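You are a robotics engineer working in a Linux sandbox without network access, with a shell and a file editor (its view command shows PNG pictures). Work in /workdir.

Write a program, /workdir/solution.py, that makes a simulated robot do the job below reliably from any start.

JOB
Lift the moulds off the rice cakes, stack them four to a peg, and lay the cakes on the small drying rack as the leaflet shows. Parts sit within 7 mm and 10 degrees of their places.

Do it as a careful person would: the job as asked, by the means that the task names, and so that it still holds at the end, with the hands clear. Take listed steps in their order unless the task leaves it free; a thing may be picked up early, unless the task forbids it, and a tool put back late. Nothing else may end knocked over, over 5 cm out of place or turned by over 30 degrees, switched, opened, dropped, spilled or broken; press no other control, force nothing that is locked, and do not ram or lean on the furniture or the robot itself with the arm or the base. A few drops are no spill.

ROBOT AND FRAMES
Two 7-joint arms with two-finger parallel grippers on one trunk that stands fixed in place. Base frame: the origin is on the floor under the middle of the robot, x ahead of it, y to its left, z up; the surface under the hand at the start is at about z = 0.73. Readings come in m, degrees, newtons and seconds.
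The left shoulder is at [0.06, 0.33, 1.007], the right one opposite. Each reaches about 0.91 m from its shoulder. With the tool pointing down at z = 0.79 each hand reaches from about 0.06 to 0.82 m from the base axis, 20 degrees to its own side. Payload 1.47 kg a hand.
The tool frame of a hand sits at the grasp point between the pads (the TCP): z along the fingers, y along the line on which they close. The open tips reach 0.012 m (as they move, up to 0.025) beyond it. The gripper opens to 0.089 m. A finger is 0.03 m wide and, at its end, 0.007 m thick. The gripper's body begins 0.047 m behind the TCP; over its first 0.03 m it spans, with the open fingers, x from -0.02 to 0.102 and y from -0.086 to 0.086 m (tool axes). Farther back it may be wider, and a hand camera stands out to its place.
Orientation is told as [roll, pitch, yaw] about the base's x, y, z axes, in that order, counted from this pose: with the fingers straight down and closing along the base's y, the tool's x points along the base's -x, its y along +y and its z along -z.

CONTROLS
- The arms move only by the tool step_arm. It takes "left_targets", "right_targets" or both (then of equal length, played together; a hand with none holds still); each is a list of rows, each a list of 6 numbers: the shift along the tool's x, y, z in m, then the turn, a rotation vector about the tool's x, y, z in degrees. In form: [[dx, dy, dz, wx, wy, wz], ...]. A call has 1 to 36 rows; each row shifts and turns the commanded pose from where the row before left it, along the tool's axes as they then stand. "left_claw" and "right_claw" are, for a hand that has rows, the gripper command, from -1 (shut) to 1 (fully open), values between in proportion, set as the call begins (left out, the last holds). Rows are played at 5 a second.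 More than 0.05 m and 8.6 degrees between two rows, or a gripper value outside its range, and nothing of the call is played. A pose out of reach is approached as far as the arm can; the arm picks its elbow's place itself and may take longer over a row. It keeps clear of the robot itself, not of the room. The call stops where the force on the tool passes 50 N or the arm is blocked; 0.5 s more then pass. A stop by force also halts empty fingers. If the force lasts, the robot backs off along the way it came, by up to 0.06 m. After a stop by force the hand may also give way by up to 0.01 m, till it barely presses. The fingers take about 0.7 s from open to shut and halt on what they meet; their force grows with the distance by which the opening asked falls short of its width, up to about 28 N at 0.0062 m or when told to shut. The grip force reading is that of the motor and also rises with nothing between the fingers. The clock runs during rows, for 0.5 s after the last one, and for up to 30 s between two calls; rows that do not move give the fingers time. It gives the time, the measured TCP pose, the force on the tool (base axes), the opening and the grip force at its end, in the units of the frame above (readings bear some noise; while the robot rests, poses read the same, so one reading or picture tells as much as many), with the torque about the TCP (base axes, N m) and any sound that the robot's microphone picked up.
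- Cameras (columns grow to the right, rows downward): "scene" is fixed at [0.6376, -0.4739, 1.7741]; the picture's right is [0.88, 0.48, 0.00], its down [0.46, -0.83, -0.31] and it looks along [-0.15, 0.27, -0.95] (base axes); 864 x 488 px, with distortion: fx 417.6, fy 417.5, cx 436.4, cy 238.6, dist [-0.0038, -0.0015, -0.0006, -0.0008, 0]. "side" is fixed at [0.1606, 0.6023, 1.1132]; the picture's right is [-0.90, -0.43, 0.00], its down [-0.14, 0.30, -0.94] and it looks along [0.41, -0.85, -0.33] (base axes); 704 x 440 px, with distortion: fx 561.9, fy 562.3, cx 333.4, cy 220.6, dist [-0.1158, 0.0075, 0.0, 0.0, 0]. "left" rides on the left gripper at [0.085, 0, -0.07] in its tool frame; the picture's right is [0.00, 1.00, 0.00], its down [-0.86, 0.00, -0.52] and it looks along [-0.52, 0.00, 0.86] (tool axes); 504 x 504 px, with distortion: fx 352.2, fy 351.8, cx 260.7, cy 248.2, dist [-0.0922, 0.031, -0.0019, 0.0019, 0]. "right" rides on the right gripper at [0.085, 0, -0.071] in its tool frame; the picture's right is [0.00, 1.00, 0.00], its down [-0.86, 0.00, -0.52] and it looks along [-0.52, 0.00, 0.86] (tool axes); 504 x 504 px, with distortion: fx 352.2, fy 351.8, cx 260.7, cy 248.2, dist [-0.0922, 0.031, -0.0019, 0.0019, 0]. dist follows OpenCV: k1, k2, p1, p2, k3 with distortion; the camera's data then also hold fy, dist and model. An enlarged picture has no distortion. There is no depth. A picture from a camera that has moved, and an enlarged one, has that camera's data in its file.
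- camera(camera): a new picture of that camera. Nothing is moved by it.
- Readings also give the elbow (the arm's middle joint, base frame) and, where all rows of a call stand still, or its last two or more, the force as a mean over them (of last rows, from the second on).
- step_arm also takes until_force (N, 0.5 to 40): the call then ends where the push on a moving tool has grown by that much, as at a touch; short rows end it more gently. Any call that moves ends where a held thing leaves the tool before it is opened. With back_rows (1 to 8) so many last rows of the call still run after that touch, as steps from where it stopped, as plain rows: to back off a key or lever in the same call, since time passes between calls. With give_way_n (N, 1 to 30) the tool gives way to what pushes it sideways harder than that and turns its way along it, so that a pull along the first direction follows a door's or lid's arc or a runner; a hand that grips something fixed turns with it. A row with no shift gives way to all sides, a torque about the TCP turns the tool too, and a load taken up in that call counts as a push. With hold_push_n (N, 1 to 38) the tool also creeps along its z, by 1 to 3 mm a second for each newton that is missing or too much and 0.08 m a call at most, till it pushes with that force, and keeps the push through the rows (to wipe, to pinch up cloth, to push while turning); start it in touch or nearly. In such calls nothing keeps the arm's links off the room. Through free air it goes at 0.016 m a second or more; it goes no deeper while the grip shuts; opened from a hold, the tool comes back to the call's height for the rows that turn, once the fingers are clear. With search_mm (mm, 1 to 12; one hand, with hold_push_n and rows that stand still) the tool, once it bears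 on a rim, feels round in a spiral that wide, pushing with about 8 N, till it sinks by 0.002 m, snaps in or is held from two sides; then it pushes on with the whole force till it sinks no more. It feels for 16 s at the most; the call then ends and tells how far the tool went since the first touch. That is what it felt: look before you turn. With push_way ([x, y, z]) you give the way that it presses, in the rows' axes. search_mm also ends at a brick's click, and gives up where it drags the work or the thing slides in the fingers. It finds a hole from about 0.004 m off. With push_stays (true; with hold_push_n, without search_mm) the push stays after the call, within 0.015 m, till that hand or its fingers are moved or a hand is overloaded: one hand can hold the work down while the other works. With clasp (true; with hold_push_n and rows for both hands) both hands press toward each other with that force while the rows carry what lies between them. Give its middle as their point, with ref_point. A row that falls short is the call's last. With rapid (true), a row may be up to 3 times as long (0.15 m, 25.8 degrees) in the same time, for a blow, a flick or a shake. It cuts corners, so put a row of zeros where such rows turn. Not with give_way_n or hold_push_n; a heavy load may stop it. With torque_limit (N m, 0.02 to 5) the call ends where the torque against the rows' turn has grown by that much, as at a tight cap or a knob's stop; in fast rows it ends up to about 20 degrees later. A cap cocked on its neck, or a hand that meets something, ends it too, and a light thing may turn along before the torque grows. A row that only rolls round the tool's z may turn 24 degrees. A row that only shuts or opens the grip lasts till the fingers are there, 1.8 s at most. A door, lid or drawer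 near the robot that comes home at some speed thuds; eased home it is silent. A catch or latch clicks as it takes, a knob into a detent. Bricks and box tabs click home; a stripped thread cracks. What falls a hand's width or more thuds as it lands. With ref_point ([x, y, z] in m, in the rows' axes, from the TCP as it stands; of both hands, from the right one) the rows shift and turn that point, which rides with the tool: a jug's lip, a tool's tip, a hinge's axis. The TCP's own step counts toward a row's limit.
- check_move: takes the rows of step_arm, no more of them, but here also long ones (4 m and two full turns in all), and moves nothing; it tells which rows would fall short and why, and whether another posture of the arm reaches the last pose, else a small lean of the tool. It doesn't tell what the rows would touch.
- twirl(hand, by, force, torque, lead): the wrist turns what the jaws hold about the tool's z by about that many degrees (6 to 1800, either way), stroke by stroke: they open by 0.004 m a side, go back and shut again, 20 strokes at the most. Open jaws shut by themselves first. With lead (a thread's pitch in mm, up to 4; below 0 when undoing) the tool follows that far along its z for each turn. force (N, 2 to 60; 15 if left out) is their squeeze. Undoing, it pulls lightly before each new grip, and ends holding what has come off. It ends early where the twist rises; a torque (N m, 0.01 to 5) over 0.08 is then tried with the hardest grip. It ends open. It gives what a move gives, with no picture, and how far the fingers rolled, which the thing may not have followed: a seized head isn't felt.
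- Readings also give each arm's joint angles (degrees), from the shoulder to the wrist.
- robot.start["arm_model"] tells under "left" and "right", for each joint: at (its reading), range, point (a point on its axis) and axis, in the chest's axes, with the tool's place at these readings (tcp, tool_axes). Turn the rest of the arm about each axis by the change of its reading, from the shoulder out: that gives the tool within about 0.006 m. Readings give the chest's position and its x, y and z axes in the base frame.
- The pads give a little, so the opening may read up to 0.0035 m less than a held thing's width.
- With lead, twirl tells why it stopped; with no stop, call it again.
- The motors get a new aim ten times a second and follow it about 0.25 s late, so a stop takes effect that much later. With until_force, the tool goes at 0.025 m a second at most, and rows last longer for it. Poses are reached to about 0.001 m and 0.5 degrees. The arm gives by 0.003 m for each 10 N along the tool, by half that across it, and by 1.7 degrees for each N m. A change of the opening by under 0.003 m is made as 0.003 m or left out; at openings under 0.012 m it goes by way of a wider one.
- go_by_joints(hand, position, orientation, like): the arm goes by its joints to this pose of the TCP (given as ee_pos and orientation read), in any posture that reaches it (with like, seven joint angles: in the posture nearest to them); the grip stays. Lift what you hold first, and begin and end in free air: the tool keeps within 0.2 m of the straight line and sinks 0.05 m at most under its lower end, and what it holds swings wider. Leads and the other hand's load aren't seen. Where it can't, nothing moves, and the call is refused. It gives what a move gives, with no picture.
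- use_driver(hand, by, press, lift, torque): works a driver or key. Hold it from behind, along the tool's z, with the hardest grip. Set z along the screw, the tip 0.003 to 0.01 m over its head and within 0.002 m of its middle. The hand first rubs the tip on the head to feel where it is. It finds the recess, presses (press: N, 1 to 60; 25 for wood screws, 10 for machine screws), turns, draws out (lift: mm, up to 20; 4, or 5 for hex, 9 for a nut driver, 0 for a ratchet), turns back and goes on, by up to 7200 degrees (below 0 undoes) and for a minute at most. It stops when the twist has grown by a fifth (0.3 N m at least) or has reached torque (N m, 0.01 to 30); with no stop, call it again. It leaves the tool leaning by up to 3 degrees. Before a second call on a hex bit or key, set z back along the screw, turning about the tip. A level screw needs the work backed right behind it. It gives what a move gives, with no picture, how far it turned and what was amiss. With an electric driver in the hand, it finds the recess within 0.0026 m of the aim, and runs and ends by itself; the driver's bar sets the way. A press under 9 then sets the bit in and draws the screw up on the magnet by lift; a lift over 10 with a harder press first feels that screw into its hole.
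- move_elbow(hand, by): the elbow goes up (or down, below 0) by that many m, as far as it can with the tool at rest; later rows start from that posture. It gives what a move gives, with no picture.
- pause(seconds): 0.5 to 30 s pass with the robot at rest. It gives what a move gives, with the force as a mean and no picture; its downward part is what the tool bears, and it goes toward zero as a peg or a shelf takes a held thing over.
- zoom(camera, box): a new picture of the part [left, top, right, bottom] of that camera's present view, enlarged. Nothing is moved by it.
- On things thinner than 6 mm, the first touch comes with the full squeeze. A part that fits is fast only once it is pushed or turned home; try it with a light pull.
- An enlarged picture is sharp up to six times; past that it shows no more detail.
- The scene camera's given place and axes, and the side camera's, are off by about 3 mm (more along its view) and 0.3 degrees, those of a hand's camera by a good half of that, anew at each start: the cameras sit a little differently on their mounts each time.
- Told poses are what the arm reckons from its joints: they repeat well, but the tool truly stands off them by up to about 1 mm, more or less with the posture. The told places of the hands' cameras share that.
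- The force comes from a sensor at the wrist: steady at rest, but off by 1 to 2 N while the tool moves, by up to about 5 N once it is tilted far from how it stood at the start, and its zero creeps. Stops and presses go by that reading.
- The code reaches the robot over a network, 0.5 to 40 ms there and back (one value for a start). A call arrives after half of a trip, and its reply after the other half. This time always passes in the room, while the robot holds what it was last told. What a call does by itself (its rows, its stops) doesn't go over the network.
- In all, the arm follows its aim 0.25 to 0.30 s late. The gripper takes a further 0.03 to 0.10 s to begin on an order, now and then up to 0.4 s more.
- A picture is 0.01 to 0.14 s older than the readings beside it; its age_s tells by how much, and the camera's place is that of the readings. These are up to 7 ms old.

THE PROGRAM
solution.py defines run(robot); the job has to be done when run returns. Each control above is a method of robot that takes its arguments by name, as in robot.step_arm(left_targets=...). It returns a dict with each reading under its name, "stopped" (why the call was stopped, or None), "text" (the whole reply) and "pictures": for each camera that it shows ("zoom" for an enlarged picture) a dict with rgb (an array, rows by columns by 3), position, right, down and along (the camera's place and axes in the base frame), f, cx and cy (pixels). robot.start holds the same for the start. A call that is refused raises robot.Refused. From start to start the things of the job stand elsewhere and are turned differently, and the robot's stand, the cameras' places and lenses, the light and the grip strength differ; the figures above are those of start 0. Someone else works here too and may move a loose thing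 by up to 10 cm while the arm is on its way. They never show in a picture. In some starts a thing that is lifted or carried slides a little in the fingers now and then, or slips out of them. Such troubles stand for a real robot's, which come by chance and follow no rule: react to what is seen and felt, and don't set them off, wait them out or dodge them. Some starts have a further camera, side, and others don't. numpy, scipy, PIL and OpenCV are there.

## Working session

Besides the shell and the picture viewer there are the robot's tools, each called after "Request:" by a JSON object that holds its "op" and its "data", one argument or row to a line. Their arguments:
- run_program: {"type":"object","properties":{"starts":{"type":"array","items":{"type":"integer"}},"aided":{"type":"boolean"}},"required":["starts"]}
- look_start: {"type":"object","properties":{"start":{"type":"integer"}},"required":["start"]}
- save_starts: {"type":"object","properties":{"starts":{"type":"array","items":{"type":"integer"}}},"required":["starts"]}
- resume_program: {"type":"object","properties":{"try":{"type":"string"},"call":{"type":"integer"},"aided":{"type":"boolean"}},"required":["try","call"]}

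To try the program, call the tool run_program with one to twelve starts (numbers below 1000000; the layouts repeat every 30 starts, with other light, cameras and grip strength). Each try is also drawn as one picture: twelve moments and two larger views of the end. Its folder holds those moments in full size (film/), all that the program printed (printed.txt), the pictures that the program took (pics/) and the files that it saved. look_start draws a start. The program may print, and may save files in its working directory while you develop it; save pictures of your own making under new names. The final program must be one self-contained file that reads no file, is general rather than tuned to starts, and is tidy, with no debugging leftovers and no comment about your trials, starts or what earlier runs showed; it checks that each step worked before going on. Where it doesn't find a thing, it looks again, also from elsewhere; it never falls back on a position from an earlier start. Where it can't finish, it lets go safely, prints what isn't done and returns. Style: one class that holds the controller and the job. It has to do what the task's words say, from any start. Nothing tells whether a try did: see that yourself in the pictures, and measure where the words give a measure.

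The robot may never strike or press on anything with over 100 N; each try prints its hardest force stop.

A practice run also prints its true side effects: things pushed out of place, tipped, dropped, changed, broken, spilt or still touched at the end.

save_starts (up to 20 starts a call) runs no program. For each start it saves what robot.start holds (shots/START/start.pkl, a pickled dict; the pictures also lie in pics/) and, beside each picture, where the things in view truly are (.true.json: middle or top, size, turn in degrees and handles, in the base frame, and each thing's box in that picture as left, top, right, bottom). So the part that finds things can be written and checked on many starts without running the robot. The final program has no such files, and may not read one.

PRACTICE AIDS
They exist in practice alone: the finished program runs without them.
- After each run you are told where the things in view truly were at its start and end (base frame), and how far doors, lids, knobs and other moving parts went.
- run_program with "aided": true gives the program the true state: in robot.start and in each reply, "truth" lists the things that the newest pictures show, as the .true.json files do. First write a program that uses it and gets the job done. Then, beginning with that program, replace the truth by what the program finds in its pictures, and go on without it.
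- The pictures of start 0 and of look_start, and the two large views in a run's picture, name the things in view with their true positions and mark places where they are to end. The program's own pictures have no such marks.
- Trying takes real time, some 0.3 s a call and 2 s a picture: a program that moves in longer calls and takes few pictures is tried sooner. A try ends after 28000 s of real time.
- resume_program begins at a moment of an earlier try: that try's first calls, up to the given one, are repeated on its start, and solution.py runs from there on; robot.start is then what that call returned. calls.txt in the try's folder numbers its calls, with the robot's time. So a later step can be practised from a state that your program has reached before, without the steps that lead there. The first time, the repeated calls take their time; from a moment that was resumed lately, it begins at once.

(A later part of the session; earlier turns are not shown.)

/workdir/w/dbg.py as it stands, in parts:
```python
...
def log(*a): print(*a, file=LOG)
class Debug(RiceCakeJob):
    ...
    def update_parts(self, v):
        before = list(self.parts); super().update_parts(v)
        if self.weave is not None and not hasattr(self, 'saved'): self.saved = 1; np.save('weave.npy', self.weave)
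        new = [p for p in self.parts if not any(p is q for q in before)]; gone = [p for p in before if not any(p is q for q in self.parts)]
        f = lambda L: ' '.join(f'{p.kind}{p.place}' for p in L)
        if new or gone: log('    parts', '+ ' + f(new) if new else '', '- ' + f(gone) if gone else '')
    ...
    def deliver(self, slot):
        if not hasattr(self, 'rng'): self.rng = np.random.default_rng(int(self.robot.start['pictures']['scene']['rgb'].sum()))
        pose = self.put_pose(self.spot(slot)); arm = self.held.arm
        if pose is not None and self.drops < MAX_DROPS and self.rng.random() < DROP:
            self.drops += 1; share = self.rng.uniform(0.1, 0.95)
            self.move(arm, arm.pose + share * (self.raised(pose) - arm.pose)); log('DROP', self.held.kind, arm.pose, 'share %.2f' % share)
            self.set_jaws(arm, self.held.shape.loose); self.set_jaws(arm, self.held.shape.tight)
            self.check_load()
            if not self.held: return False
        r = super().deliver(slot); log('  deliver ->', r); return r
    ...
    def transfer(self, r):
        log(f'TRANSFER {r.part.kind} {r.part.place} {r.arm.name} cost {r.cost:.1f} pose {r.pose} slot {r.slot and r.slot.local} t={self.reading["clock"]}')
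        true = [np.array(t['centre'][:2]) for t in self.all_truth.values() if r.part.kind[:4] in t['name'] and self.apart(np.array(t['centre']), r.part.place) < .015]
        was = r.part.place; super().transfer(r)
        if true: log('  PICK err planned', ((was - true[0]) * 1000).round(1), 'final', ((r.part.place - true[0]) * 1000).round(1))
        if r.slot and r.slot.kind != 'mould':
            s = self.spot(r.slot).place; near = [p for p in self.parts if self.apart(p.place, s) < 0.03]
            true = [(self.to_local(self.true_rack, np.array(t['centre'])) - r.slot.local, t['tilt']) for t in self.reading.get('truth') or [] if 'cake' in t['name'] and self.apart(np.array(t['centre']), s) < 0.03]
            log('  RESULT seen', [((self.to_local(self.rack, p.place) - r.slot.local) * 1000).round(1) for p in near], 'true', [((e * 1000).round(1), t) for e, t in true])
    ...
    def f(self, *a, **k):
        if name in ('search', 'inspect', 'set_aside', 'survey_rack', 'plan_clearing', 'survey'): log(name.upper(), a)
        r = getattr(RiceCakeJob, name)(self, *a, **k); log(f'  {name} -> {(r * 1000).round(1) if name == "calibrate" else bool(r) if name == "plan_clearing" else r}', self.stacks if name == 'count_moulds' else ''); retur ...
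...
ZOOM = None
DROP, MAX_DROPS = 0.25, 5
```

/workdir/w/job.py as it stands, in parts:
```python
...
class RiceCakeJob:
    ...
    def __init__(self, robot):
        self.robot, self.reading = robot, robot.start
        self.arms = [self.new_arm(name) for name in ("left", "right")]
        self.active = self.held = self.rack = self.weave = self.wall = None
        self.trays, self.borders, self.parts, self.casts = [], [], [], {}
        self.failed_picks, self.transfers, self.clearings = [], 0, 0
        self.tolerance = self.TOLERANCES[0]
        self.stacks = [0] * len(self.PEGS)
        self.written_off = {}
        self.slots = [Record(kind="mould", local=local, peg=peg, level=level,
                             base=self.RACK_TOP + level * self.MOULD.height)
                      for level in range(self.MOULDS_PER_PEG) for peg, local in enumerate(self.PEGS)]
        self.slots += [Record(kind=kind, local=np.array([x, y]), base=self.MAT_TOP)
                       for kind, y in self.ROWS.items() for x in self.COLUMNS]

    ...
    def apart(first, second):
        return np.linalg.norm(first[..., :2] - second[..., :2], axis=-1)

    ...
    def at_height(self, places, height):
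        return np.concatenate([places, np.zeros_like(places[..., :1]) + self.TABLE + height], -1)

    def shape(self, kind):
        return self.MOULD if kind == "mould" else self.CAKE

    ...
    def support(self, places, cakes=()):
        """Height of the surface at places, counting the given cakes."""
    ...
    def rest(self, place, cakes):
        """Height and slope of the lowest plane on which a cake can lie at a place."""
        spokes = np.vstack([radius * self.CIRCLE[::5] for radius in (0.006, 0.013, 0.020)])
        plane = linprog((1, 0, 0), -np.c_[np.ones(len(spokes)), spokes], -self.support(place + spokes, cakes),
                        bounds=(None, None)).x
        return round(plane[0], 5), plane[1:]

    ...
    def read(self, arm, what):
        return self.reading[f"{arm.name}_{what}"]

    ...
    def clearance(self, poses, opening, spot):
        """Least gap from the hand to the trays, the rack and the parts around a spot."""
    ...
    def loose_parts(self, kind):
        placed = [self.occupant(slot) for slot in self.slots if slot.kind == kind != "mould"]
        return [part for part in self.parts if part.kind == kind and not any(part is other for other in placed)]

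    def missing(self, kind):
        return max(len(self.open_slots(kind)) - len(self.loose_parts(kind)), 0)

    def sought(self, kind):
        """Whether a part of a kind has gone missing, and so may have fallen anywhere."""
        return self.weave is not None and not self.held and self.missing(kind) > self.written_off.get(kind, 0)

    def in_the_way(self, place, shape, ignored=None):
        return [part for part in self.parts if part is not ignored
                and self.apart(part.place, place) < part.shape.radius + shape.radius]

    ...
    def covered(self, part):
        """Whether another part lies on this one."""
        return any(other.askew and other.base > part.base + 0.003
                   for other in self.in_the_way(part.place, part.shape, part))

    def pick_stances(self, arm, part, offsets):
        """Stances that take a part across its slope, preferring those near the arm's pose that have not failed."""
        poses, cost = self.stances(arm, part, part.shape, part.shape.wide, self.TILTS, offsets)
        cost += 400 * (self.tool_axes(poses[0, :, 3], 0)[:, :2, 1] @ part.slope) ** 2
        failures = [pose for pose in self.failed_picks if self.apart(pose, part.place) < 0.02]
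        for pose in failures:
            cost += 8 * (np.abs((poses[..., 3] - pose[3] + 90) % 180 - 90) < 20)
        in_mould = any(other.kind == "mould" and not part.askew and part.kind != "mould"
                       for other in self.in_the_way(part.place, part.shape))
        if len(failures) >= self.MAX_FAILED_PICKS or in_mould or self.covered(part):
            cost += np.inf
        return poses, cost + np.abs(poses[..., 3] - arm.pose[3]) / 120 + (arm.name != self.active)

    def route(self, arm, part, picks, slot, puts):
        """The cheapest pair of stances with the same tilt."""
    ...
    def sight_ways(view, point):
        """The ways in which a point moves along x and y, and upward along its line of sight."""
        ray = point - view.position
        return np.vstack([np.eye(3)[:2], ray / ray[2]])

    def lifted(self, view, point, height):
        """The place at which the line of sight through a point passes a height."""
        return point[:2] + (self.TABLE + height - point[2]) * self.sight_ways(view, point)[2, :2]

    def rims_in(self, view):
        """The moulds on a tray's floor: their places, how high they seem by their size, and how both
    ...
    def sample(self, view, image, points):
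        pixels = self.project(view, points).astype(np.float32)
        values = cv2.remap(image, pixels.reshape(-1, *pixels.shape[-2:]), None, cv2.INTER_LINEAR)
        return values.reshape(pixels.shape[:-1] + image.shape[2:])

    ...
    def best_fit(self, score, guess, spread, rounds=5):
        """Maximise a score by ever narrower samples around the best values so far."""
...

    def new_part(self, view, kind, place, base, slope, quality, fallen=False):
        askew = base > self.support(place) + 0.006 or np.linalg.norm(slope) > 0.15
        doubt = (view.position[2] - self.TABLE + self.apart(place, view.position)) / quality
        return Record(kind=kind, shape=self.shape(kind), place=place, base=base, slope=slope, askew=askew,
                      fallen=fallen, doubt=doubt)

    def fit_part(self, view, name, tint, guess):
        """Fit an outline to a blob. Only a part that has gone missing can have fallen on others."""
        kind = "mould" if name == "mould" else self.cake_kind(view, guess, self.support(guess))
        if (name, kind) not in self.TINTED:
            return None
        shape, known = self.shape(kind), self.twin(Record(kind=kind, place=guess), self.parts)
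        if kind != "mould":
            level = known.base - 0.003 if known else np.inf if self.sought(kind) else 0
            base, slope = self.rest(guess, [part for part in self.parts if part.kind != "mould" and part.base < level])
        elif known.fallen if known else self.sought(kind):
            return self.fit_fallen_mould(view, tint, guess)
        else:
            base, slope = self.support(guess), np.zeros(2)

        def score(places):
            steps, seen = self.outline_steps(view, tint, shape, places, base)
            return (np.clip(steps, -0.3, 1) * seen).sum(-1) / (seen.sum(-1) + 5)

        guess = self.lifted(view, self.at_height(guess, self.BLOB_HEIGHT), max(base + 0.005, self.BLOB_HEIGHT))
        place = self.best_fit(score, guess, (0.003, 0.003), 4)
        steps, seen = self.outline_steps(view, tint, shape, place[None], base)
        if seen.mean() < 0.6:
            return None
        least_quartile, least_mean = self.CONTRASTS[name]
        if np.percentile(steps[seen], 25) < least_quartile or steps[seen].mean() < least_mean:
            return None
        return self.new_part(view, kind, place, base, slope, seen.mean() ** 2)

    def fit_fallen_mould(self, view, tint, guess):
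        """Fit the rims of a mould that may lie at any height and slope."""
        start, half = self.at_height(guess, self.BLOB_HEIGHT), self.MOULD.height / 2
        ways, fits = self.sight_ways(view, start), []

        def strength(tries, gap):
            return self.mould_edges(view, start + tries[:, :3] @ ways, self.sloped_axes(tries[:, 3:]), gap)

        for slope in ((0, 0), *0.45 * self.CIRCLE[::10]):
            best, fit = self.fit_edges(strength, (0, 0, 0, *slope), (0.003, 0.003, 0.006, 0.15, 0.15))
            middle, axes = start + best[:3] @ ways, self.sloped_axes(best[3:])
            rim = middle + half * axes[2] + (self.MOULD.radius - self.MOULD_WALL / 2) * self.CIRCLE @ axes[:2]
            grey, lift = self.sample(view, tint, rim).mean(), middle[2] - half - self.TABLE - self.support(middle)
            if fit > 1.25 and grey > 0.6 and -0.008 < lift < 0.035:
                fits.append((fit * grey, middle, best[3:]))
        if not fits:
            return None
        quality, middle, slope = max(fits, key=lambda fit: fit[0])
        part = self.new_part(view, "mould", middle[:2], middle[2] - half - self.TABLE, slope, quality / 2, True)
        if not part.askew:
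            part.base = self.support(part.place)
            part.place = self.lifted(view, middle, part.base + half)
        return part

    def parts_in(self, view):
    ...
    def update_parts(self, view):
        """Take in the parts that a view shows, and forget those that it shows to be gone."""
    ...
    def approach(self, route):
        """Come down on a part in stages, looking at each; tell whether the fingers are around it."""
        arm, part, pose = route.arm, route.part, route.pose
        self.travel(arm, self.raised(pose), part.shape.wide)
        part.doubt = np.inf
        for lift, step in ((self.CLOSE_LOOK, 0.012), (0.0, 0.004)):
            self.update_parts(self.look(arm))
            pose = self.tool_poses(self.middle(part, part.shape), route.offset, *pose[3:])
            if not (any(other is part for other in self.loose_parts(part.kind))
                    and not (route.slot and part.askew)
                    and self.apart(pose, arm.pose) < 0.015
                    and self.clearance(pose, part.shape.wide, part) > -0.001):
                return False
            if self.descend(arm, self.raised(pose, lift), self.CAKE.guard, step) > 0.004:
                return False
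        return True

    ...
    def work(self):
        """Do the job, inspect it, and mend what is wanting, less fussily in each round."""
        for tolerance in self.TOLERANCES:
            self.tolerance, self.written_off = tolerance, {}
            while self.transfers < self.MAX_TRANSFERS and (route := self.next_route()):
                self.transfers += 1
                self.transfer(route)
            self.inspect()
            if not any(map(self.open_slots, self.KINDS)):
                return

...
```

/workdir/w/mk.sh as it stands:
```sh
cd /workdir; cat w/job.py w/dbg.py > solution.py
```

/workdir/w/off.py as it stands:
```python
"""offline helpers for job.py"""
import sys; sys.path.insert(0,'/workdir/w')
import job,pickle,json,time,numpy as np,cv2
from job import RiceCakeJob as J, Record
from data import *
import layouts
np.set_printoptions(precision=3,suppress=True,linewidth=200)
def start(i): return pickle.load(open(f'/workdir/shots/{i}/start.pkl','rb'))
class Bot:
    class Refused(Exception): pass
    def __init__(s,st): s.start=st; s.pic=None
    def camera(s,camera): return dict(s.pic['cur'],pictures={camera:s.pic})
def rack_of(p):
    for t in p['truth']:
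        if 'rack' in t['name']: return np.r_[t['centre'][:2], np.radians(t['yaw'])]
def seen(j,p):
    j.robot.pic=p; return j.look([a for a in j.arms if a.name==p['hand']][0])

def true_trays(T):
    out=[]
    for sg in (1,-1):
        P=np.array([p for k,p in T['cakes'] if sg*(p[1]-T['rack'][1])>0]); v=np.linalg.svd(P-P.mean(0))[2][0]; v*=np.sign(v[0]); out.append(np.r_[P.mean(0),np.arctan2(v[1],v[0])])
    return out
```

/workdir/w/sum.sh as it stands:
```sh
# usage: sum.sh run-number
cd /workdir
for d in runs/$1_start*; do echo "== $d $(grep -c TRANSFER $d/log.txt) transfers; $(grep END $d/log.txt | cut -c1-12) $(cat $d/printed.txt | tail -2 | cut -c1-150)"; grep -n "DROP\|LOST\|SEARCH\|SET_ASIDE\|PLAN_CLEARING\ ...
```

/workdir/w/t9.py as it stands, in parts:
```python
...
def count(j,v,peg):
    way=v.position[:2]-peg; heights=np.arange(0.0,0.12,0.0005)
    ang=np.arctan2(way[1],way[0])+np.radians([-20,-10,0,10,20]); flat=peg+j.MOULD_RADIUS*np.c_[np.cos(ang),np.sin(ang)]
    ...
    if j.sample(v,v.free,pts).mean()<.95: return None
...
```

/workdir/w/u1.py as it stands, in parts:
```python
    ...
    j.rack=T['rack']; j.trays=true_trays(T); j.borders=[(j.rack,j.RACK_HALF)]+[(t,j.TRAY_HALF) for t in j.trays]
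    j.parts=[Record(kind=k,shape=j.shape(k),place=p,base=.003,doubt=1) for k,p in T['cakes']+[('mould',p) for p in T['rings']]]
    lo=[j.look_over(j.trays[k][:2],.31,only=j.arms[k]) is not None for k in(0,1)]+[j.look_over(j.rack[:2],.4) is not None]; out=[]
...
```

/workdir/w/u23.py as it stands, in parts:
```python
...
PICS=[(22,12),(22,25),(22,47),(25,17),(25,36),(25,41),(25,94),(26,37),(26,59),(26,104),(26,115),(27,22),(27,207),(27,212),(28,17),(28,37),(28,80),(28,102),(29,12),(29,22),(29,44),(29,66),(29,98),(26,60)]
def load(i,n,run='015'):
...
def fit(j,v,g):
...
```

```bash
cd /workdir/w; python3 - <<'EOF'
s=open('job.py').read()
def rep(a,b,n=1):
    global s
    assert s.count(a)==n,(s.count(a),a)
    s=s.replace(a,b)
rep("return self.weave is not None and not self.held and self.missing(kind)","return self.working and not self.held and self.missing(kind)")
rep("        self.tolerance = self.TOLERANCES[0]\n","        self.working, self.tolerance = False, self.TOLERANCES[0]\n")
rep("""        for tolerance in self.TOLERANCES:
""","""        self.working = True
        for tolerance in self.TOLERANCES:
""")
rep("""        in_mould = any(other.kind == "mould" and not part.askew and part.kind != "mould"
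                       for other in self.in_the_way(part.place, part.shape))
        if len(failures) >= self.MAX_FAILED_PICKS or in_mould or self.covered(part):
""","""        moulds = [other for other in self.in_the_way(part.place, part.shape) if other.kind == "mould"]
        in_mould = moulds and part.kind != "mould" and not part.askew
        if len(failures) >= self.MAX_FAILED_PICKS or in_mould or self.covered(part):
""")
rep('''    def lifted(self, view, point, height):
        """The place at which the line of sight through a point passes a height."""
        return point[:2] + (self.TABLE + height - point[2]) * self.sight_ways(view, point)[2, :2]

''','')
rep("""        guess = self.lifted(view, self.at_height(guess, self.BLOB_HEIGHT), max(base + 0.005, self.BLOB_HEIGHT))
        place = self.best_fit(score, guess, (0.003, 0.003), 4)
""","""        upward = self.sight_ways(view, self.at_height(guess, self.BLOB_HEIGHT))[2, :2]
        place = self.best_fit(score, guess + (base - self.support(guess)) * upward, (0.003, 0.003), 4)
""")
rep("""            grey, lift = self.sample(view, tint, rim).mean(), middle[2] - half - self.TABLE - self.support(middle)
            if fit > 1.25 and grey > 0.6 and -0.008 < lift < 0.035:
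                fits.append((fit * grey, middle, best[3:]))
        if not fits:
            return None
        quality, middle, slope = max(fits, key=lambda fit: fit[0])
        part = self.new_part(view, "mould", middle[:2], middle[2] - half - self.TABLE, slope, quality / 2, True)
        if not part.askew:
            part.base = self.support(part.place)
            part.place = self.lifted(view, middle, part.base + half)
        return part
""","""            grey, base = self.sample(view, tint, rim).mean(), middle[2] - half - self.TABLE
            part = self.new_part(view, "mould", middle[:2], base, best[3:], fit * grey / 2 + 1e-3, fallen=True)
            lift = base - self.support(part.place)
            if not part.askew:
                part.place, part.base = part.place - lift * ways[2, :2], base - lift
            if fit > 1.25 and grey > 0.6 and -0.008 < lift < 0.035:
                fits.append(part)
        return min(fits, default=None, key=lambda part: part.doubt)
""")
open('job.py','w').write(s)
EOF
cat > u24.py <<'EOF'
"""update_parts on pictures of dropped parts"""
from u23 import *
def upgrade(j):
    for q in j.parts:
        q.shape=j.shape(q.kind)
        for k,x in dict(slope=np.zeros(2),askew=False,fallen=False).items(): vars(q).setdefault(k,x)
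    if j.held: j.held.shape=j.shape(j.held.kind)
    j.working=True
def one(a):
    j,p,v=load(*a); upgrade(j); before=list(j.parts); t=time.time(); ms=[k for k in j.KINDS if j.sought(k)]; j.update_parts(v); txt=f'{a} sought {ms} {time.time()-t:.0f}s\n'
    for q in j.parts:
        if q.askew or not any(q is b for b in before):
            m=j.middle(q,q.shape); tr=[x for x in p['truth'] if q.kind in x['name'] and j.apart(np.array(x['centre']),m)<.03]
            txt+=f"    {q.kind} {q.place*1000} base {q.base*1000:.0f} lean {np.degrees(np.linalg.norm(q.slope)):.0f} askew {q.askew} "+(f"err {(m-tr[0]['centre'])*1000} true tilt {tr[0]['tilt']}" if tr else '')+'\n'
    for b in before:
        if not any(q is b for q in j.parts): txt+=f'    gone {b.kind} {b.place*1000}\n'
    return txt
if __name__=='__main__': print(''.join(Pool(2).map(one,PICS)))
EOF
time python3 u24.py
```

```text
(22, 12) sought ['mould'] 9s
    mould [ 530.5 -318.3] base 0 lean 1 askew False 
(22, 25) sought ['mould'] 5s
    mould [521.2 174. ] base 25 lean 6 askew True err [0.2 0.  1.1] true tilt 5
(22, 47) sought ['mould'] 12s
    mould [541.3  28.6] base 18 lean 4 askew False err [ 0.3 -0.4 -0.5] true tilt 0
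    mould [521.5 175.9] base 20 lean 4 askew True err [ 0.5  1.9 -3. ] true tilt 5
(25, 17) sought ['mould'] 8s
    mould [407.7 -91. ] base 14 lean 8 askew False err [ 0.7  1.  -4.5] true tilt 171
(25, 36) sought ['mould'] 12s
    mould [426.2  89.5] base 10 lean 17 askew True err [ 0.2  0.5 -1.9] true tilt 19
(25, 41) sought ['mould'] 16s
    mould [ 326.9 -234.4] base 18 lean 4 askew False 
(25, 94) sought ['mould', 'black'] 16s
    black [435.8 -56.8] base -0 lean 0 askew False err [-0.2  0.2 -5. ] true tilt 158
    mould [426.2  90.4] base 9 lean 18 askew True err [ 0.2  1.4 -2.2] true tilt 19
(26, 37) sought ['mould', 'white'] 13s
    mould [ 491.2 -423.5] base 30 lean 10 askew True 
(26, 59) sought ['mould'] 8s
    mould [531.5 -66.1] base 10 lean 23 askew True err [-1.5 -0.1 -1.2] true tilt 155
(26, 104) sought ['mould', 'black'] 11s
    black [ 471.5 -124.5] base 25 lean 32 askew True err [ 0.5 -1.5  1.9] true tilt 25
    mould [533.1 -65.2] base 8 lean 24 askew True err [ 0.1  0.8 -3.4] true tilt 155
(26, 115) sought ['mould', 'black'] 5s
    black [ 492.9 -338.6] base 14 lean 0 askew False err [-1.1 -0.6  0. ] true tilt 0
    mould [ 492.  -421.9] base 12 lean 24 askew True 
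(27, 22) sought ['mould'] 5s
    white [ 499.9 -505.5] base -0 lean 0 askew False 
    mould [ 499.6 -502. ] base 10 lean 26 askew True 
(27, 207) sought ['black'] 1s
    black [ 467.9 -590.9] base 21 lean 0 askew True err [-1.1 -0.9  1. ] true tilt 0
    gone mould [ 501.5 -502.5]
(27, 212) sought ['mould', 'black', 'white'] 8s
    black [ 464.4 -437.5] base 10 lean 28 askew True err [-0.6 -2.5 -0.3] true tilt 136
    white [ 469.4 -486.8] base -0 lean 0 askew False err [-1.6 -0.8  0. ] true tilt 0
    mould [ 540.9 -501.5] base 0 lean 2 askew False 
(28, 17) sought ['mould'] 4s
    mould [630.5  19.2] base -0 lean 12 askew True err [2.5 0.2 0.3] true tilt 180
(28, 37) sought ['mould'] 9s
    mould [ 531.1 -428.6] base 28 lean 2 askew False 
(28, 80) sought ['mould', 'black'] 14s
    black [ 560.7 -385.6] base -0 lean 0 askew False 
(28, 102) sought ['black'] 1s
    black [ 507.6 -397.9] base -0 lean 0 askew False err [0.6 1.1 0. ] true tilt 0
    gone mould [ 541.1 -451.6]
(29, 12) sought ['mould'] 8s
    mould [ 581.7 -337.9] base 18 lean 5 askew False 
(29, 22) sought ['mould'] 6s
    mould [585.5 -45.9] base 9 lean 22 askew True err [ 1.5  1.1 -3. ] true tilt 156
(29, 44) sought ['mould'] 11s
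    mould [583.2 -48.1] base 10 lean 22 askew True err [ 0.2 -1.1 -1.5] true tilt 156
    mould [583.3  -0.8] base 24 lean 8 askew True err [0.3 0.2 1. ] true tilt 8
(29, 66) sought ['mould'] 6s
    mould [ 597.  -474.1] base 22 lean 42 askew True 
(29, 98) sought ['mould'] 11s
    mould [583.7 -47.8] base 9 lean 23 askew True err [ 0.7 -0.8 -2.1] true tilt 156
    mould [596.1  -4.6] base 21 lean 18 askew True err [ 1.1 -0.6 -0.2] true tilt 12
    mould [534.7  25.2] base 17 lean 36 askew True err [ 0.7  0.2 -3.8] true tilt 38
(26, 60) sought ['mould'] 18s
    mould [ 491.  -419.6] base 17 lean 27 askew True 

real	2m1.615s
user	3m23.289s
sys	0m12.179s
```

```bash
cd /workdir/w; python3 - <<'EOF'
s=open('job.py').read()
def rep(a,b,n=1):
    global s
    assert s.count(a)==n,(s.count(a),a)
    s=s.replace(a,b)
rep("""        if kind != "mould":
            level = known.base - 0.003 if known else np.inf if self.sought(kind) else 0
            base, slope = self.rest(guess, [part for part in self.parts if part.kind != "mould" and part.base < level])
        elif known.fallen if known else self.sought(kind):
            return self.fit_fallen_mould(view, tint, guess)
        else:
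            base, slope = self.support(guess), np.zeros(2)
""","""        fallen = known.fallen if known else self.sought(kind)
        base, slope = self.support(guess), np.zeros(2)
        if kind != "mould":
            cakes = [part for part in self.parts if part.kind != "mould" and fallen]
            base, slope = self.rest(guess, [cake for cake in cakes if not known or cake.base < known.base - 0.003])
        elif fallen and ((part := self.fit_fallen_mould(view, tint, guess)) or (known and known.askew)):
            return part
""")
rep("return self.new_part(view, kind, place, base, slope, seen.mean() ** 2)","return self.new_part(view, kind, place, base, slope, seen.mean() ** 2, fallen)")
rep("slope, quality, fallen=False):","slope, quality, fallen):")
rep("            if not part.askew:\n                part.place","            if lift < 0 or not part.askew:\n                part.place")
rep("""            if not (any(other is part for other in self.loose_parts(part.kind))
                    and not (route.slot and part.askew)
                    and self.apart(pose, arm.pose) < 0.015
                    and self.clearance(pose, part.shape.wide, part) > -0.001):
                return False
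""","""            gone = not any(other is part for other in self.loose_parts(part.kind))
            awkward = part.askew and (route.slot or abs(arm.axes[:2, 1] @ part.slope) > 0.25)
            if (gone or awkward or self.apart(pose, arm.pose) > 0.015
                    or self.clearance(pose, part.shape.wide, part) < -0.001):
                return False
""")
open('job.py','w').write(s)
s=open('dbg.py').read()
rep("share = self.rng.uniform(0.1, 0.95)","share = float(np.clip(self.rng.uniform(-0.4, 1.3), 0, 1))")
rep("f = lambda L: ' '.join(f'{p.kind}{p.place}' for p in L)","f = lambda L: ' '.join(f'{p.kind}{p.place}' + (f'ASKEW(b{p.base * 1000:.0f} s{p.slope.round(2)})' if p.askew else '') for p in L)\n        odd = [p for p in before if p.askew]\n        if odd: log('    askew', f(odd))")
rep("""log(f'TRANSFER {r.part.kind} {r.part.place}""","""log(f'TRANSFER {r.part.kind} {r.part.place}{" ASKEW" * int(r.part.askew)} off {(r.offset * 1000).round(1)}""")
rep("DROP, MAX_DROPS = 0.25, 5","DROP, MAX_DROPS = 0.25, 5")
open('dbg.py','w').write(s)
EOF
awk 'length>120' job.py; sh mk.sh; cd /workdir; python3 w/u1.py 0 7 2>&1 | tail -5; rm -f log.txt
```

```text
    room = self.clearance(poses, opening, spot)
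  File "/workdir/w/job.py", line 310, in clearance
    posts += [(part.place, part.shape.radius, part.base + part.shape.height + 0.02 * np.linalg.norm(part.slope))
                                                                                                    ^^^^^^^^^^
AttributeError: 'types.SimpleNamespace' object has no attribute 'slope'. Did you mean: 'shape'?
```

```bash
cd /workdir/w; grep -n "Record(" u1.py; sed -i 's/Record(kind=/Record(slope=np.zeros(2),askew=False,fallen=False,kind=/g' u1.py; cd /workdir; python3 w/u1.py 0 7 2>&1 | tail -5 | cut -c1-250
```

```text
9:    def look(s,a): return Record()
15:    j.parts=[Record(kind=k,shape=j.shape(k),place=p,base=.003,doubt=1) for k,p in T['cakes']+[('mould',p) for p in T['rings']]]
21:        j.held=Record(arm=r.arm,kind=r.part.kind,shape=r.part.shape,offset=j.grip_offsets(r.part.shape,r.pose[4]),tilt=r.pose[4])
    poses = self.tool_poses(middle, offsets[:, None], self.bearing(arm, middle) + self.YAWS, tilts[:, None])
  File "/workdir/w/job.py", line 185, in tool_poses
    places = point - (self.tool_axes(yaw, tilt) @ offset[..., None])[..., 0]
                      ~~~~~~~~~~~~~~~~~~~~~~~~~~^~~~~~~~~~~~~~~~~~~
ValueError: operands could not be broadcast together with remapped shapes [original->remapped]: (1,41,3,3)->(1,41,newaxis,newaxis) (1,1,9,3,1)->(1,1,9,newaxis,newaxis)  and requested shape (3,1)
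```

```bash
cd /workdir; sed -i 's/offset=j.grip_offsets(r.part.shape,r.pose\[4\])/offset=r.offset/' w/u1.py; python3 w/u1.py 0 7 2>&1 | tail -5 | cut -c1-250
```

```text
0 True 20 m Lm Lm-4 m4 m8 Lm4 m m4 b b Lb b p p p Lp8 w4 w4 w4 w8(20) head 0.011 7s
7 True 20 m8 Lm16 m m m-4 Lm16 m12 Lm16 b b Lb Lb4 Lp Lp p p Lw Lw w w head 0.013 7s
```

Request:
{"op": "run_program", "data": {
  "starts": [25,26,27,28,29,3],
  "aided": true
}}

```text
start 25: the program ran to its end; ended at 1075 s after 531 calls; force stops 0; side effects: none; picture: runs/017_start25/film.png
truly, at the start (base frame, m): small drying rack middle [0.407, -0.234, 0.776], turned 82.0 degrees; white rice cake middle [0.378, 0.149, 0.742], turned -79.0 degrees; pink rice cake middle [0.394, 0.064, 0.742], turned -12.0 degrees; black rice cake middle [0.462, 0.165, 0.742], turned 55.0 degrees; deep ring mould middle [0.462, 0.165, 0.74], turned -79.0 degrees; white rice cake middle [0.479, 0.081, 0.742], turned 122.0 degrees; deep ring mould middle [0.479, 0.081, 0.74], turned -79.0 degrees; pink rice cake middle [0.546, 0.182, 0.742], turned -171.0 degrees; deep ring mould middle [0.546, 0.182, 0.74], turned -79.0 degrees; black rice cake middle [0.563, 0.098, 0.742], turned -104.0 degrees; deep ring mould middle [0.563, 0.098, 0.74], turned -79.0 degrees; pink rice cake middle [0.31, -0.536, 0.742], turned -45.0 degrees; white rice cake middle [0.315, -0.621, 0.742], turned 22.0 degrees; white rice cake middle [0.396, -0.531, 0.742], turned 89.0 degrees; deep ring mould middle [0.396, -0.531, 0.74], turned -87.0 degrees; black rice cake middle [0.401, -0.617, 0.742], turned 156.0 degrees
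truly, at the end (base frame, m): small drying rack middle [0.407, -0.234, 0.776], turned 82.0 degrees; white rice cake middle [0.505, -0.282, 0.753], turned -77.0 degrees; pink rice cake middle [0.447, -0.205, 0.753], turned -20.0 degrees; black rice cake middle [0.388, -0.126, 0.753], turned 51.0 degrees; deep ring mould middle [0.289, -0.289, 0.801], turned -90.0 degrees; white rice cake middle [0.515, -0.213, 0.753], turned 130.0 degrees; deep ring mould middle [0.288, -0.289, 0.786], turned -77.0 degrees; pink rice cake middle [0.457, -0.136, 0.753], turned 179.0 degrees; deep ring mould middle [0.309, -0.149, 0.756], turned -78.0 degrees; black rice cake middle [0.358, -0.333, 0.753], turned -85.0 degrees; deep ring mould middle [0.309, -0.148, 0.786], turned -76.0 degrees; pink rice cake middle [0.427, -0.343, 0.753], turned -47.0 degrees; white rice cake middle [0.495, -0.352, 0.753], turned -38.0 degrees; white rice cake middle [0.526, -0.145, 0.753], turned 171.0 degrees; deep ring mould middle [0.29, -0.288, 0.756], turned -91.0 degrees; black rice cake middle [0.368, -0.264, 0.753], turned 120.0 degrees
All moulds are stacked and all cakes laid out.

start 26: the program ran to its end; ended at 1102 s after 610 calls; force stops 0; side effects: none; picture: runs/017_start26/film.png
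truly, at the start (base frame, m): small drying rack middle [0.464, -0.234, 0.776], turned -94.0 degrees; white rice cake middle [0.365, 0.159, 0.742], turned -87.0 degrees; pink rice cake middle [0.369, 0.073, 0.742], turned -20.0 degrees; black rice cake middle [0.451, 0.163, 0.742], turned 47.0 degrees; deep ring mould middle [0.451, 0.163, 0.74], turned -87.0 degrees; white rice cake middle [0.455, 0.077, 0.742], turned 114.0 degrees; deep ring mould middle [0.455, 0.077, 0.74], turned -87.0 degrees; pink rice cake middle [0.537, 0.167, 0.742], turned -179.0 degrees; deep ring mould middle [0.537, 0.167, 0.74], turned -87.0 degrees; black rice cake middle [0.541, 0.081, 0.742], turned -112.0 degrees; deep ring mould middle [0.541, 0.081, 0.74], turned -87.0 degrees; pink rice cake middle [0.339, -0.53, 0.742], turned -44.0 degrees; white rice cake middle [0.344, -0.615, 0.742], turned 23.0 degrees; white rice cake middle [0.424, -0.524, 0.742], turned 90.0 degrees; deep ring mould middle [0.424, -0.524, 0.74], turned -86.0 degrees; black rice cake middle [0.43, -0.61, 0.742], turned 157.0 degrees
truly, at the end (base frame, m): small drying rack middle [0.465, -0.234, 0.776], turned -94.0 degrees; white rice cake middle [0.363, -0.194, 0.753], turned -68.0 degrees; pink rice cake middle [0.427, -0.266, 0.753], turned -18.0 degrees; black rice cake middle [0.501, -0.203, 0.753], turned 63.0 degrees; deep ring mould middle [0.569, -0.312, 0.786], turned -93.0 degrees; white rice cake middle [0.368, -0.124, 0.753], turned -24.0 degrees; deep ring mould middle [0.579, -0.171, 0.786], turned -86.0 degrees; pink rice cake middle [0.441, -0.127, 0.753], turned 176.0 degrees; deep ring mould middle [0.578, -0.173, 0.771], turned -93.0 degrees; black rice cake middle [0.505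, -0.133, 0.753], turned -108.0 degrees; deep ring mould middle [0.578, -0.172, 0.756], turned -82.0 degrees; pink rice cake middle [0.422, -0.335, 0.753], turned -47.0 degrees; white rice cake middle [0.352, -0.333, 0.753], turned 59.0 degrees; white rice cake middle [0.358, -0.263, 0.753], turned 48.0 degrees; deep ring mould middle [0.57, -0.312, 0.801], turned -90.0 degrees; black rice cake middle [0.429, -0.611, 0.742], turned 156.0 degrees
Not in place: 1 black

start 27: the program ran to its end; ended at 978 s after 565 calls; force stops 0; side effects: none; picture: runs/017_start27/film.png
truly, at the start (base frame, m): small drying rack middle [0.433, -0.263, 0.776], turned -95.0 degrees; white rice cake middle [0.356, 0.097, 0.742], turned -87.0 degrees; pink rice cake middle [0.361, 0.011, 0.742], turned -20.0 degrees; black rice cake middle [0.442, 0.101, 0.742], turned 47.0 degrees; deep ring mould middle [0.442, 0.101, 0.74], turned -87.0 degrees; white rice cake middle [0.447, 0.016, 0.742], turned 114.0 degrees; deep ring mould middle [0.447, 0.016, 0.74], turned -87.0 degrees; pink rice cake middle [0.528, 0.106, 0.742], turned -179.0 degrees; deep ring mould middle [0.528, 0.106, 0.74], turned -87.0 degrees; black rice cake middle [0.533, 0.02, 0.742], turned -112.0 degrees; deep ring mould middle [0.533, 0.02, 0.74], turned -87.0 degrees; pink rice cake middle [0.382, -0.596, 0.742], turned -49.0 degrees; white rice cake middle [0.381, -0.682, 0.742], turned 18.0 degrees; white rice cake middle [0.468, -0.597, 0.742], turned 85.0 degrees; deep ring mould middle [0.468, -0.597, 0.74], turned -91.0 degrees; black rice cake middle [0.467, -0.683, 0.742], turned 152.0 degrees
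truly, at the end (base frame, m): small drying rack middle [0.433, -0.264, 0.776], turned -95.0 degrees; white rice cake middle [0.342, -0.153, 0.753], turned 30.0 degrees; pink rice cake middle [0.402, -0.225, 0.753], turned -22.0 degrees; black rice cake middle [0.463, -0.302, 0.753], turned 62.0 degrees; deep ring mould middle [0.537, -0.343, 0.771], turned -85.0 degrees; white rice cake middle [0.327, -0.292, 0.753], turned 134.0 degrees; deep ring mould middle [0.547, -0.204, 0.801], turned -90.0 degrees; pink rice cake middle [0.407, -0.157, 0.753], turned 173.0 degrees; deep ring mould middle [0.537, -0.343, 0.756], turned -86.0 degrees; black rice cake middle [0.477, -0.164, 0.753], turned 149.0 degrees; deep ring mould middle [0.549, -0.203, 0.771], turned -87.0 degrees; pink rice cake middle [0.396, -0.295, 0.753], turned -48.0 degrees; white rice cake middle [0.331, -0.221, 0.753], turned 27.0 degrees; white rice cake middle [0.321, -0.361, 0.753], turned 127.0 degrees; deep ring mould middle [0.537, -0.344, 0.801], turned -89.0 degrees; black rice cake middle [0.471, -0.233, 0.753], turned 131.0 degrees
All moulds are stacked and all cakes laid out.

start 28: the program ran to its end; ended at 1060 s after 557 calls; force stops 0; side effects: none; picture: runs/017_start28/film.png
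truly, at the start (base frame, m): small drying rack middle [0.481, -0.167, 0.776], turned -91.0 degrees; white rice cake middle [0.4, 0.237, 0.742], turned -108.0 degrees; pink rice cake middle [0.373, 0.155, 0.742], turned -41.0 degrees; black rice cake middle [0.481, 0.21, 0.742], turned 26.0 degrees; deep ring mould middle [0.481, 0.21, 0.74], turned -108.0 degrees; white rice cake middle [0.454, 0.128, 0.742], turned 93.0 degrees; deep ring mould middle [0.454, 0.128, 0.74], turned -108.0 degrees; pink rice cake middle [0.563, 0.183, 0.742], turned 160.0 degrees; deep ring mould middle [0.563, 0.183, 0.74], turned -108.0 degrees; black rice cake middle [0.536, 0.101, 0.742], turned -133.0 degrees; deep ring mould middle [0.536, 0.101, 0.74], turned -108.0 degrees; pink rice cake middle [0.41, -0.499, 0.742], turned -44.0 degrees; white rice cake middle [0.415, -0.585, 0.742], turned 23.0 degrees; white rice cake middle [0.496, -0.494, 0.742], turned 90.0 degrees; deep ring mould middle [0.496, -0.494, 0.74], turned -86.0 degrees; black rice cake middle [0.501, -0.58, 0.742], turned 157.0 degrees
truly, at the end (base frame, m): small drying rack middle [0.481, -0.167, 0.776], turned -91.0 degrees; white rice cake middle [0.38, -0.06, 0.753], turned -135.0 degrees; pink rice cake middle [0.45, -0.131, 0.753], turned -32.0 degrees; black rice cake middle [0.515, -0.272, 0.753], turned 41.0 degrees; deep ring mould middle [0.595, -0.098, 0.771], turned -107.0 degrees; white rice cake middle [0.379, -0.131, 0.753], turned 82.0 degrees; deep ring mould middle [0.591, -0.24, 0.771], turned -108.0 degrees; pink rice cake middle [0.451, -0.062, 0.753], turned 153.0 degrees; deep ring mould middle [0.593, -0.099, 0.801], turned -81.0 degrees; black rice cake middle [0.516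, -0.134, 0.753], turned -137.0 degrees; deep ring mould middle [0.593, -0.099, 0.756], turned -75.0 degrees; pink rice cake middle [0.448, -0.201, 0.753], turned -46.0 degrees; white rice cake middle [0.377, -0.269, 0.753], turned 52.0 degrees; white rice cake middle [0.378, -0.201, 0.753], turned 56.0 degrees; deep ring mould middle [0.591, -0.239, 0.786], turned -86.0 degrees; black rice cake middle [0.52, -0.063, 0.753], turned 89.0 degrees
All moulds are stacked and all cakes laid out.

start 29: the program ran to its end; ended at 977 s after 521 calls; force stops 0; side effects: none; picture: runs/017_start29/film.png
truly, at the start (base frame, m): small drying rack middle [0.459, -0.222, 0.776], turned -83.0 degrees; white rice cake middle [0.434, 0.142, 0.742], turned -78.0 degrees; pink rice cake middle [0.452, 0.058, 0.742], turned -11.0 degrees; black rice cake middle [0.519, 0.159, 0.742], turned 56.0 degrees; deep ring mould middle [0.519, 0.159, 0.74], turned -78.0 degrees; white rice cake middle [0.536, 0.075, 0.742], turned 123.0 degrees; deep ring mould middle [0.536, 0.075, 0.74], turned -78.0 degrees; pink rice cake middle [0.603, 0.177, 0.742], turned -170.0 degrees; deep ring mould middle [0.603, 0.177, 0.74], turned -78.0 degrees; black rice cake middle [0.62, 0.092, 0.742], turned -103.0 degrees; deep ring mould middle [0.62, 0.092, 0.74], turned -78.0 degrees; pink rice cake middle [0.43, -0.515, 0.742], turned -51.0 degrees; white rice cake middle [0.425, -0.601, 0.742], turned 16.0 degrees; white rice cake middle [0.516, -0.52, 0.742], turned 83.0 degrees; deep ring mould middle [0.516, -0.52, 0.74], turned -93.0 degrees; black rice cake middle [0.511, -0.606, 0.742], turned 150.0 degrees
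truly, at the end (base frame, m): small drying rack middle [0.459, -0.222, 0.776], turned -83.0 degrees; white rice cake middle [0.361, -0.27, 0.753], turned -58.0 degrees; pink rice cake middle [0.414, -0.122, 0.753], turned -11.0 degrees; black rice cake middle [0.499, -0.253, 0.753], turned 85.0 degrees; deep ring mould middle [0.561, -0.139, 0.786], turned -81.0 degrees; white rice cake middle [0.369, -0.339, 0.753], turned 118.0 degrees; deep ring mould middle [0.577, -0.279, 0.786], turned -75.0 degrees; pink rice cake middle [0.422, -0.192, 0.753], turned -172.0 degrees; deep ring mould middle [0.561, -0.139, 0.756], turned -102.0 degrees; black rice cake middle [0.481, -0.116, 0.753], turned -105.0 degrees; deep ring mould middle [0.577, -0.278, 0.771], turned 32.0 degrees; pink rice cake middle [0.438, -0.33, 0.753], turned -70.0 degrees; white rice cake middle [0.345, -0.13, 0.753], turned 19.0 degrees; white rice cake middle [0.352, -0.2, 0.753], turned 65.0 degrees; deep ring mould middle [0.561, -0.14, 0.801], turned -91.0 degrees; black rice cake middle [0.49, -0.183, 0.753], turned 134.0 degrees
All moulds are stacked and all cakes laid out.

start 3: the program ran to its end; ended at 1170 s after 573 calls; force stops 0; side effects: none; picture: runs/017_start3/film.png
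truly, at the start (base frame, m): small drying rack middle [0.589, -0.227, 0.776], turned -95.0 degrees; white rice cake middle [0.426, 0.126, 0.742], turned -91.0 degrees; pink rice cake middle [0.424, 0.04, 0.742], turned -24.0 degrees; black rice cake middle [0.511, 0.125, 0.742], turned 43.0 degrees; deep ring mould middle [0.511, 0.125, 0.74], turned -91.0 degrees; white rice cake middle [0.51, 0.039, 0.742], turned 110.0 degrees; deep ring mould middle [0.51, 0.039, 0.74], turned -91.0 degrees; pink rice cake middle [0.597, 0.124, 0.742], turned 177.0 degrees; deep ring mould middle [0.597, 0.124, 0.74], turned -91.0 degrees; black rice cake middle [0.596, 0.038, 0.742], turned -116.0 degrees; deep ring mould middle [0.596, 0.038, 0.74], turned -91.0 degrees; pink rice cake middle [0.465, -0.519, 0.742], turned -39.0 degrees; white rice cake middle [0.479, -0.604, 0.742], turned 28.0 degrees; white rice cake middle [0.55, -0.506, 0.742], turned 95.0 degrees; deep ring mould middle [0.55, -0.506, 0.74], turned -81.0 degrees; black rice cake middle [0.564, -0.59, 0.742], turned 162.0 degrees
truly, at the end (base frame, m): small drying rack middle [0.589, -0.227, 0.776], turned -95.0 degrees; white rice cake middle [0.492, -0.185, 0.753], turned -78.0 degrees; pink rice cake middle [0.559, -0.188, 0.753], turned -22.0 degrees; black rice cake middle [0.627, -0.194, 0.753], turned 55.0 degrees; deep ring mould middle [0.693, -0.307, 0.771], turned -104.0 degrees; white rice cake middle [0.483, -0.251, 0.753], turned 78.0 degrees; deep ring mould middle [0.706, -0.167, 0.801], turned -91.0 degrees; pink rice cake middle [0.565, -0.12, 0.753], turned -173.0 degrees; deep ring mould middle [0.705, -0.167, 0.771], turned -102.0 degrees; black rice cake middle [0.632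, -0.124, 0.753], turned 141.0 degrees; deep ring mould middle [0.706, -0.168, 0.756], turned -89.0 degrees; pink rice cake middle [0.547, -0.328, 0.753], turned -36.0 degrees; white rice cake middle [0.479, -0.322, 0.753], turned 55.0 degrees; white rice cake middle [0.498, -0.113, 0.753], turned 134.0 degrees; deep ring mould middle [0.693, -0.307, 0.801], turned 34.0 degrees; black rice cake middle [0.614, -0.333, 0.753], turned 116.0 degrees
All moulds are stacked and all cakes laid out.
```

```bash
cd /workdir; sh w/sum.sh 017 40 | cut -c1-110
```

```text
== runs/017_start25 25 transfers; END 1075.3 [ All moulds are stacked and all cakes laid out.
85:DROP mould [  0.308  -0.15    0.86  231.055   3.896] share 1.00
91:LOST mould
93:SEARCH ('mould',)
96:SURVEY (array([ 0.408, -0.234]),)
104:SURVEY (array([0.471, 0.124]),)
112:SURVEY (array([ 0.399, -0.573]),)
213:DROP mould [  0.464   0.165   0.86  245.984   0.   ] share 0.00
219:LOST mould
221:SEARCH ('mould',)
241:DROP mould [  0.288  -0.288   0.86  250.235  -0.19 ] share 1.00
247:LOST mould
249:SEARCH ('mould',)
252:SURVEY (array([ 0.407, -0.234]),)
260:SURVEY (array([ 0.398, -0.574]),)
268:SURVEY (array([0.471, 0.123]),)
522:DROP pink [  0.324  -0.508   0.86  140.85    0.   ] share 0.11
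528:LOST pink
531:SEARCH ('pink',)
612:DROP pink [  0.484  -0.582   0.86  275.454   0.   ] share 0.09
618:LOST pink
620:SEARCH ('pink',)
658:  approach -> False 
659:  pick -> False 
660:SURVEY (array([ 0.324, -0.511]),)
671:PLAN_CLEARING ('pink',)
689:SET_ASIDE ()
799:    mv r 998.9 held thing
== runs/017_start26 31 transfers; END 1102.0 [ Not in place: 1 black
203:DROP mould [  0.527  -0.433   0.86  225.167   3.978] share 0.25
209:LOST mould
210:SEARCH ('mould',)
232:DROP mould [  0.568  -0.314   0.86  241.782   0.   ] share 1.00
238:LOST mould
240:SEARCH ('mould',)
244:SURVEY (array([ 0.463, -0.236]),)
253:SURVEY (array([ 0.427, -0.567]),)
262:SURVEY (array([0.453, 0.121]),)
334:PLAN_CLEARING ('mould',)
353:SET_ASIDE ()
464:  approach -> False 
465:  pick -> False 
466:SURVEY (array([ 0.428, -0.612]),)
496:DROP black [  0.521  -0.035   0.86  198.703   4.   ] share 0.54
502:LOST black
505:SEARCH ('black',)
521:  approach -> False 
522:  pick -> False 
523:SURVEY (array([ 0.52 , -0.036]),)
567:PLAN_CLEARING ('black',)
578:  approach -> False 
579:  pick -> False 
580:SURVEY (array([ 0.434, -0.615]),)
592:PLAN_CLEARING ('black',)
603:  approach -> False 
604:  pick -> False 
605:SURVEY (array([ 0.435, -0.621]),)
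617:PLAN_CLEARING ('black',)
628:  approach -> False 
629:  pick -> False 
630:SURVEY (array([ 0.439, -0.606]),)
642:PLAN_CLEARING ('black',)
657:LOST black
658:  pick -> False 
659:SURVEY (array([ 0.44 , -0.598]),)
669:PLAN_CLEARING ('black',)
670:  plan_clearing -> False 
685:DROP pink [  0.497   0.011   0.86  218.887   0.   ] share 0.36
691:LOST pink
== runs/017_start27 27 transfers; END 978.2 [( All moulds are stacked and all cakes laid out.
116:DROP mould [  0.482  -0.127   0.86  237.287  -0.191] share 0.40
122:LOST mould
124:SEARCH ('mould',)
329:DROP black [  0.467  -0.685   0.86  236.13    0.   ] share 0.00
335:LOST black
338:SEARCH ('black',)
357:DROP black [  0.441   0.084   0.86  175.88    0.   ] share 0.04
363:LOST black
366:SEARCH ('black',)
512:DROP pink [  0.442  -0.152   0.86  140.522   0.   ] share 0.64
518:LOST pink
521:SEARCH ('pink',)
629:PLAN_CLEARING ('pink',)
644:SET_ASIDE ()
760:DROP white [  0.344  -0.059   0.86  178.026   0.   ] share 0.62
766:LOST white
769:SEARCH ('white',)
772:SURVEY (array([0.445, 0.058]),)
816:PLAN_CLEARING ('white',)
832:SET_ASIDE ()
== runs/017_start28 28 transfers; END 1059.8 [ All moulds are stacked and all cakes laid out.
85:DROP mould [  0.572   0.026   0.86  206.424   7.99 ] share 0.37
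91:LOST mould
93:SEARCH ('mould',)
96:SURVEY (array([0.468, 0.17 ]),)
104:SURVEY (array([ 0.483, -0.168]),)
112:SURVEY (array([ 0.499, -0.537]),)
247:DROP mould [  0.587  -0.567   0.86  230.097   4.009] share 0.02
253:LOST mould
254:SEARCH ('mould',)
331:  approach -> False 
332:  pick -> False 
333:SURVEY (array([ 0.588, -0.574]),)
343:PLAN_CLEARING ('mould',)
361:SET_ASIDE ()
408:PLAN_CLEARING ('mould',)
426:SET_ASIDE ()
454:DROP mould [  0.431  -0.089   0.86  125.122  -0.101] share 0.12
460:LOST mould
462:SEARCH ('mould',)
482:DROP mould [  0.51   -0.095   0.86  114.369  -0.084] share 0.48
488:LOST mould
490:SEARCH ('mould',)
569:DROP black [  0.576  -0.459   0.86  141.746   0.   ] share 0.10
575:LOST black
577:SEARCH ('black',)
== runs/017_start29 23 transfers; END 977.2 [( All moulds are stacked and all cakes laid out.
58:DROP mould [  0.56   -0.14    0.86  219.384   8.   ] share 1.00
64:LOST mould
66:SEARCH ('mould',)
69:SURVEY (array([ 0.46 , -0.221]),)
77:SURVEY (array([0.529, 0.117]),)
85:SURVEY (array([ 0.515, -0.563]),)
155:DROP mould [  0.561  -0.14    0.86  230.749   0.274] share 1.00
161:LOST mould
162:SEARCH ('mould',)
165:SURVEY (array([ 0.46 , -0.222]),)
173:SURVEY (array([0.529, 0.116]),)
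181:SURVEY (array([ 0.515, -0.564]),)
219:DROP mould [  0.597  -0.1     0.86  148.77    7.989] share 0.52
225:LOST mould
227:SEARCH ('mould',)
247:DROP mould [  0.646  -0.195   0.86  185.416  16.   ] share 0.00
253:LOST mould
255:SEARCH ('mould',)
335:DROP mould [  0.598  -0.608   0.86  137.496   4.002] share 0.00
341:LOST mould
342:SEARCH ('mould',)
715:SEARCH ('pink',)
817:SEARCH ('pink',)
== runs/017_start3 26 transfers; END 1169.7 [ All moulds are stacked and all cakes laid out.
175:DROP mould [  0.547  -0.032   0.86  294.359   0.053] share 0.21
181:LOST mould
183:SEARCH ('mould',)
186:SURVEY (array([0.511, 0.082]),)
194:SURVEY (array([ 0.59 , -0.226]),)
202:SURVEY (array([ 0.557, -0.547]),)
264:DROP mould [  0.7    -0.176   0.86  126.83   -0.954] share 0.97
270:LOST mould
272:SEARCH ('mould',)
377:PLAN_CLEARING ('mould',)
394:SET_ASIDE ()
451:DROP black [  0.596   0.04    0.86  132.169   0.   ] share 0.00
459:LOST black
460:  deliver -> False
463:SEARCH ('black',)
466:SURVEY (array([ 0.589, -0.226]),)
474:SURVEY (array([ 0.557, -0.548]),)
482:SURVEY (array([0.511, 0.084]),)
537:DROP black [  0.617  -0.112   0.86  208.335   0.   ] share 0.65
543:LOST black
546:SEARCH ('black',)
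595:DROP black [  0.607  -0.326   0.86  199.923   0.   ] share 0.67
601:LOST black
604:SEARCH ('black',)
```

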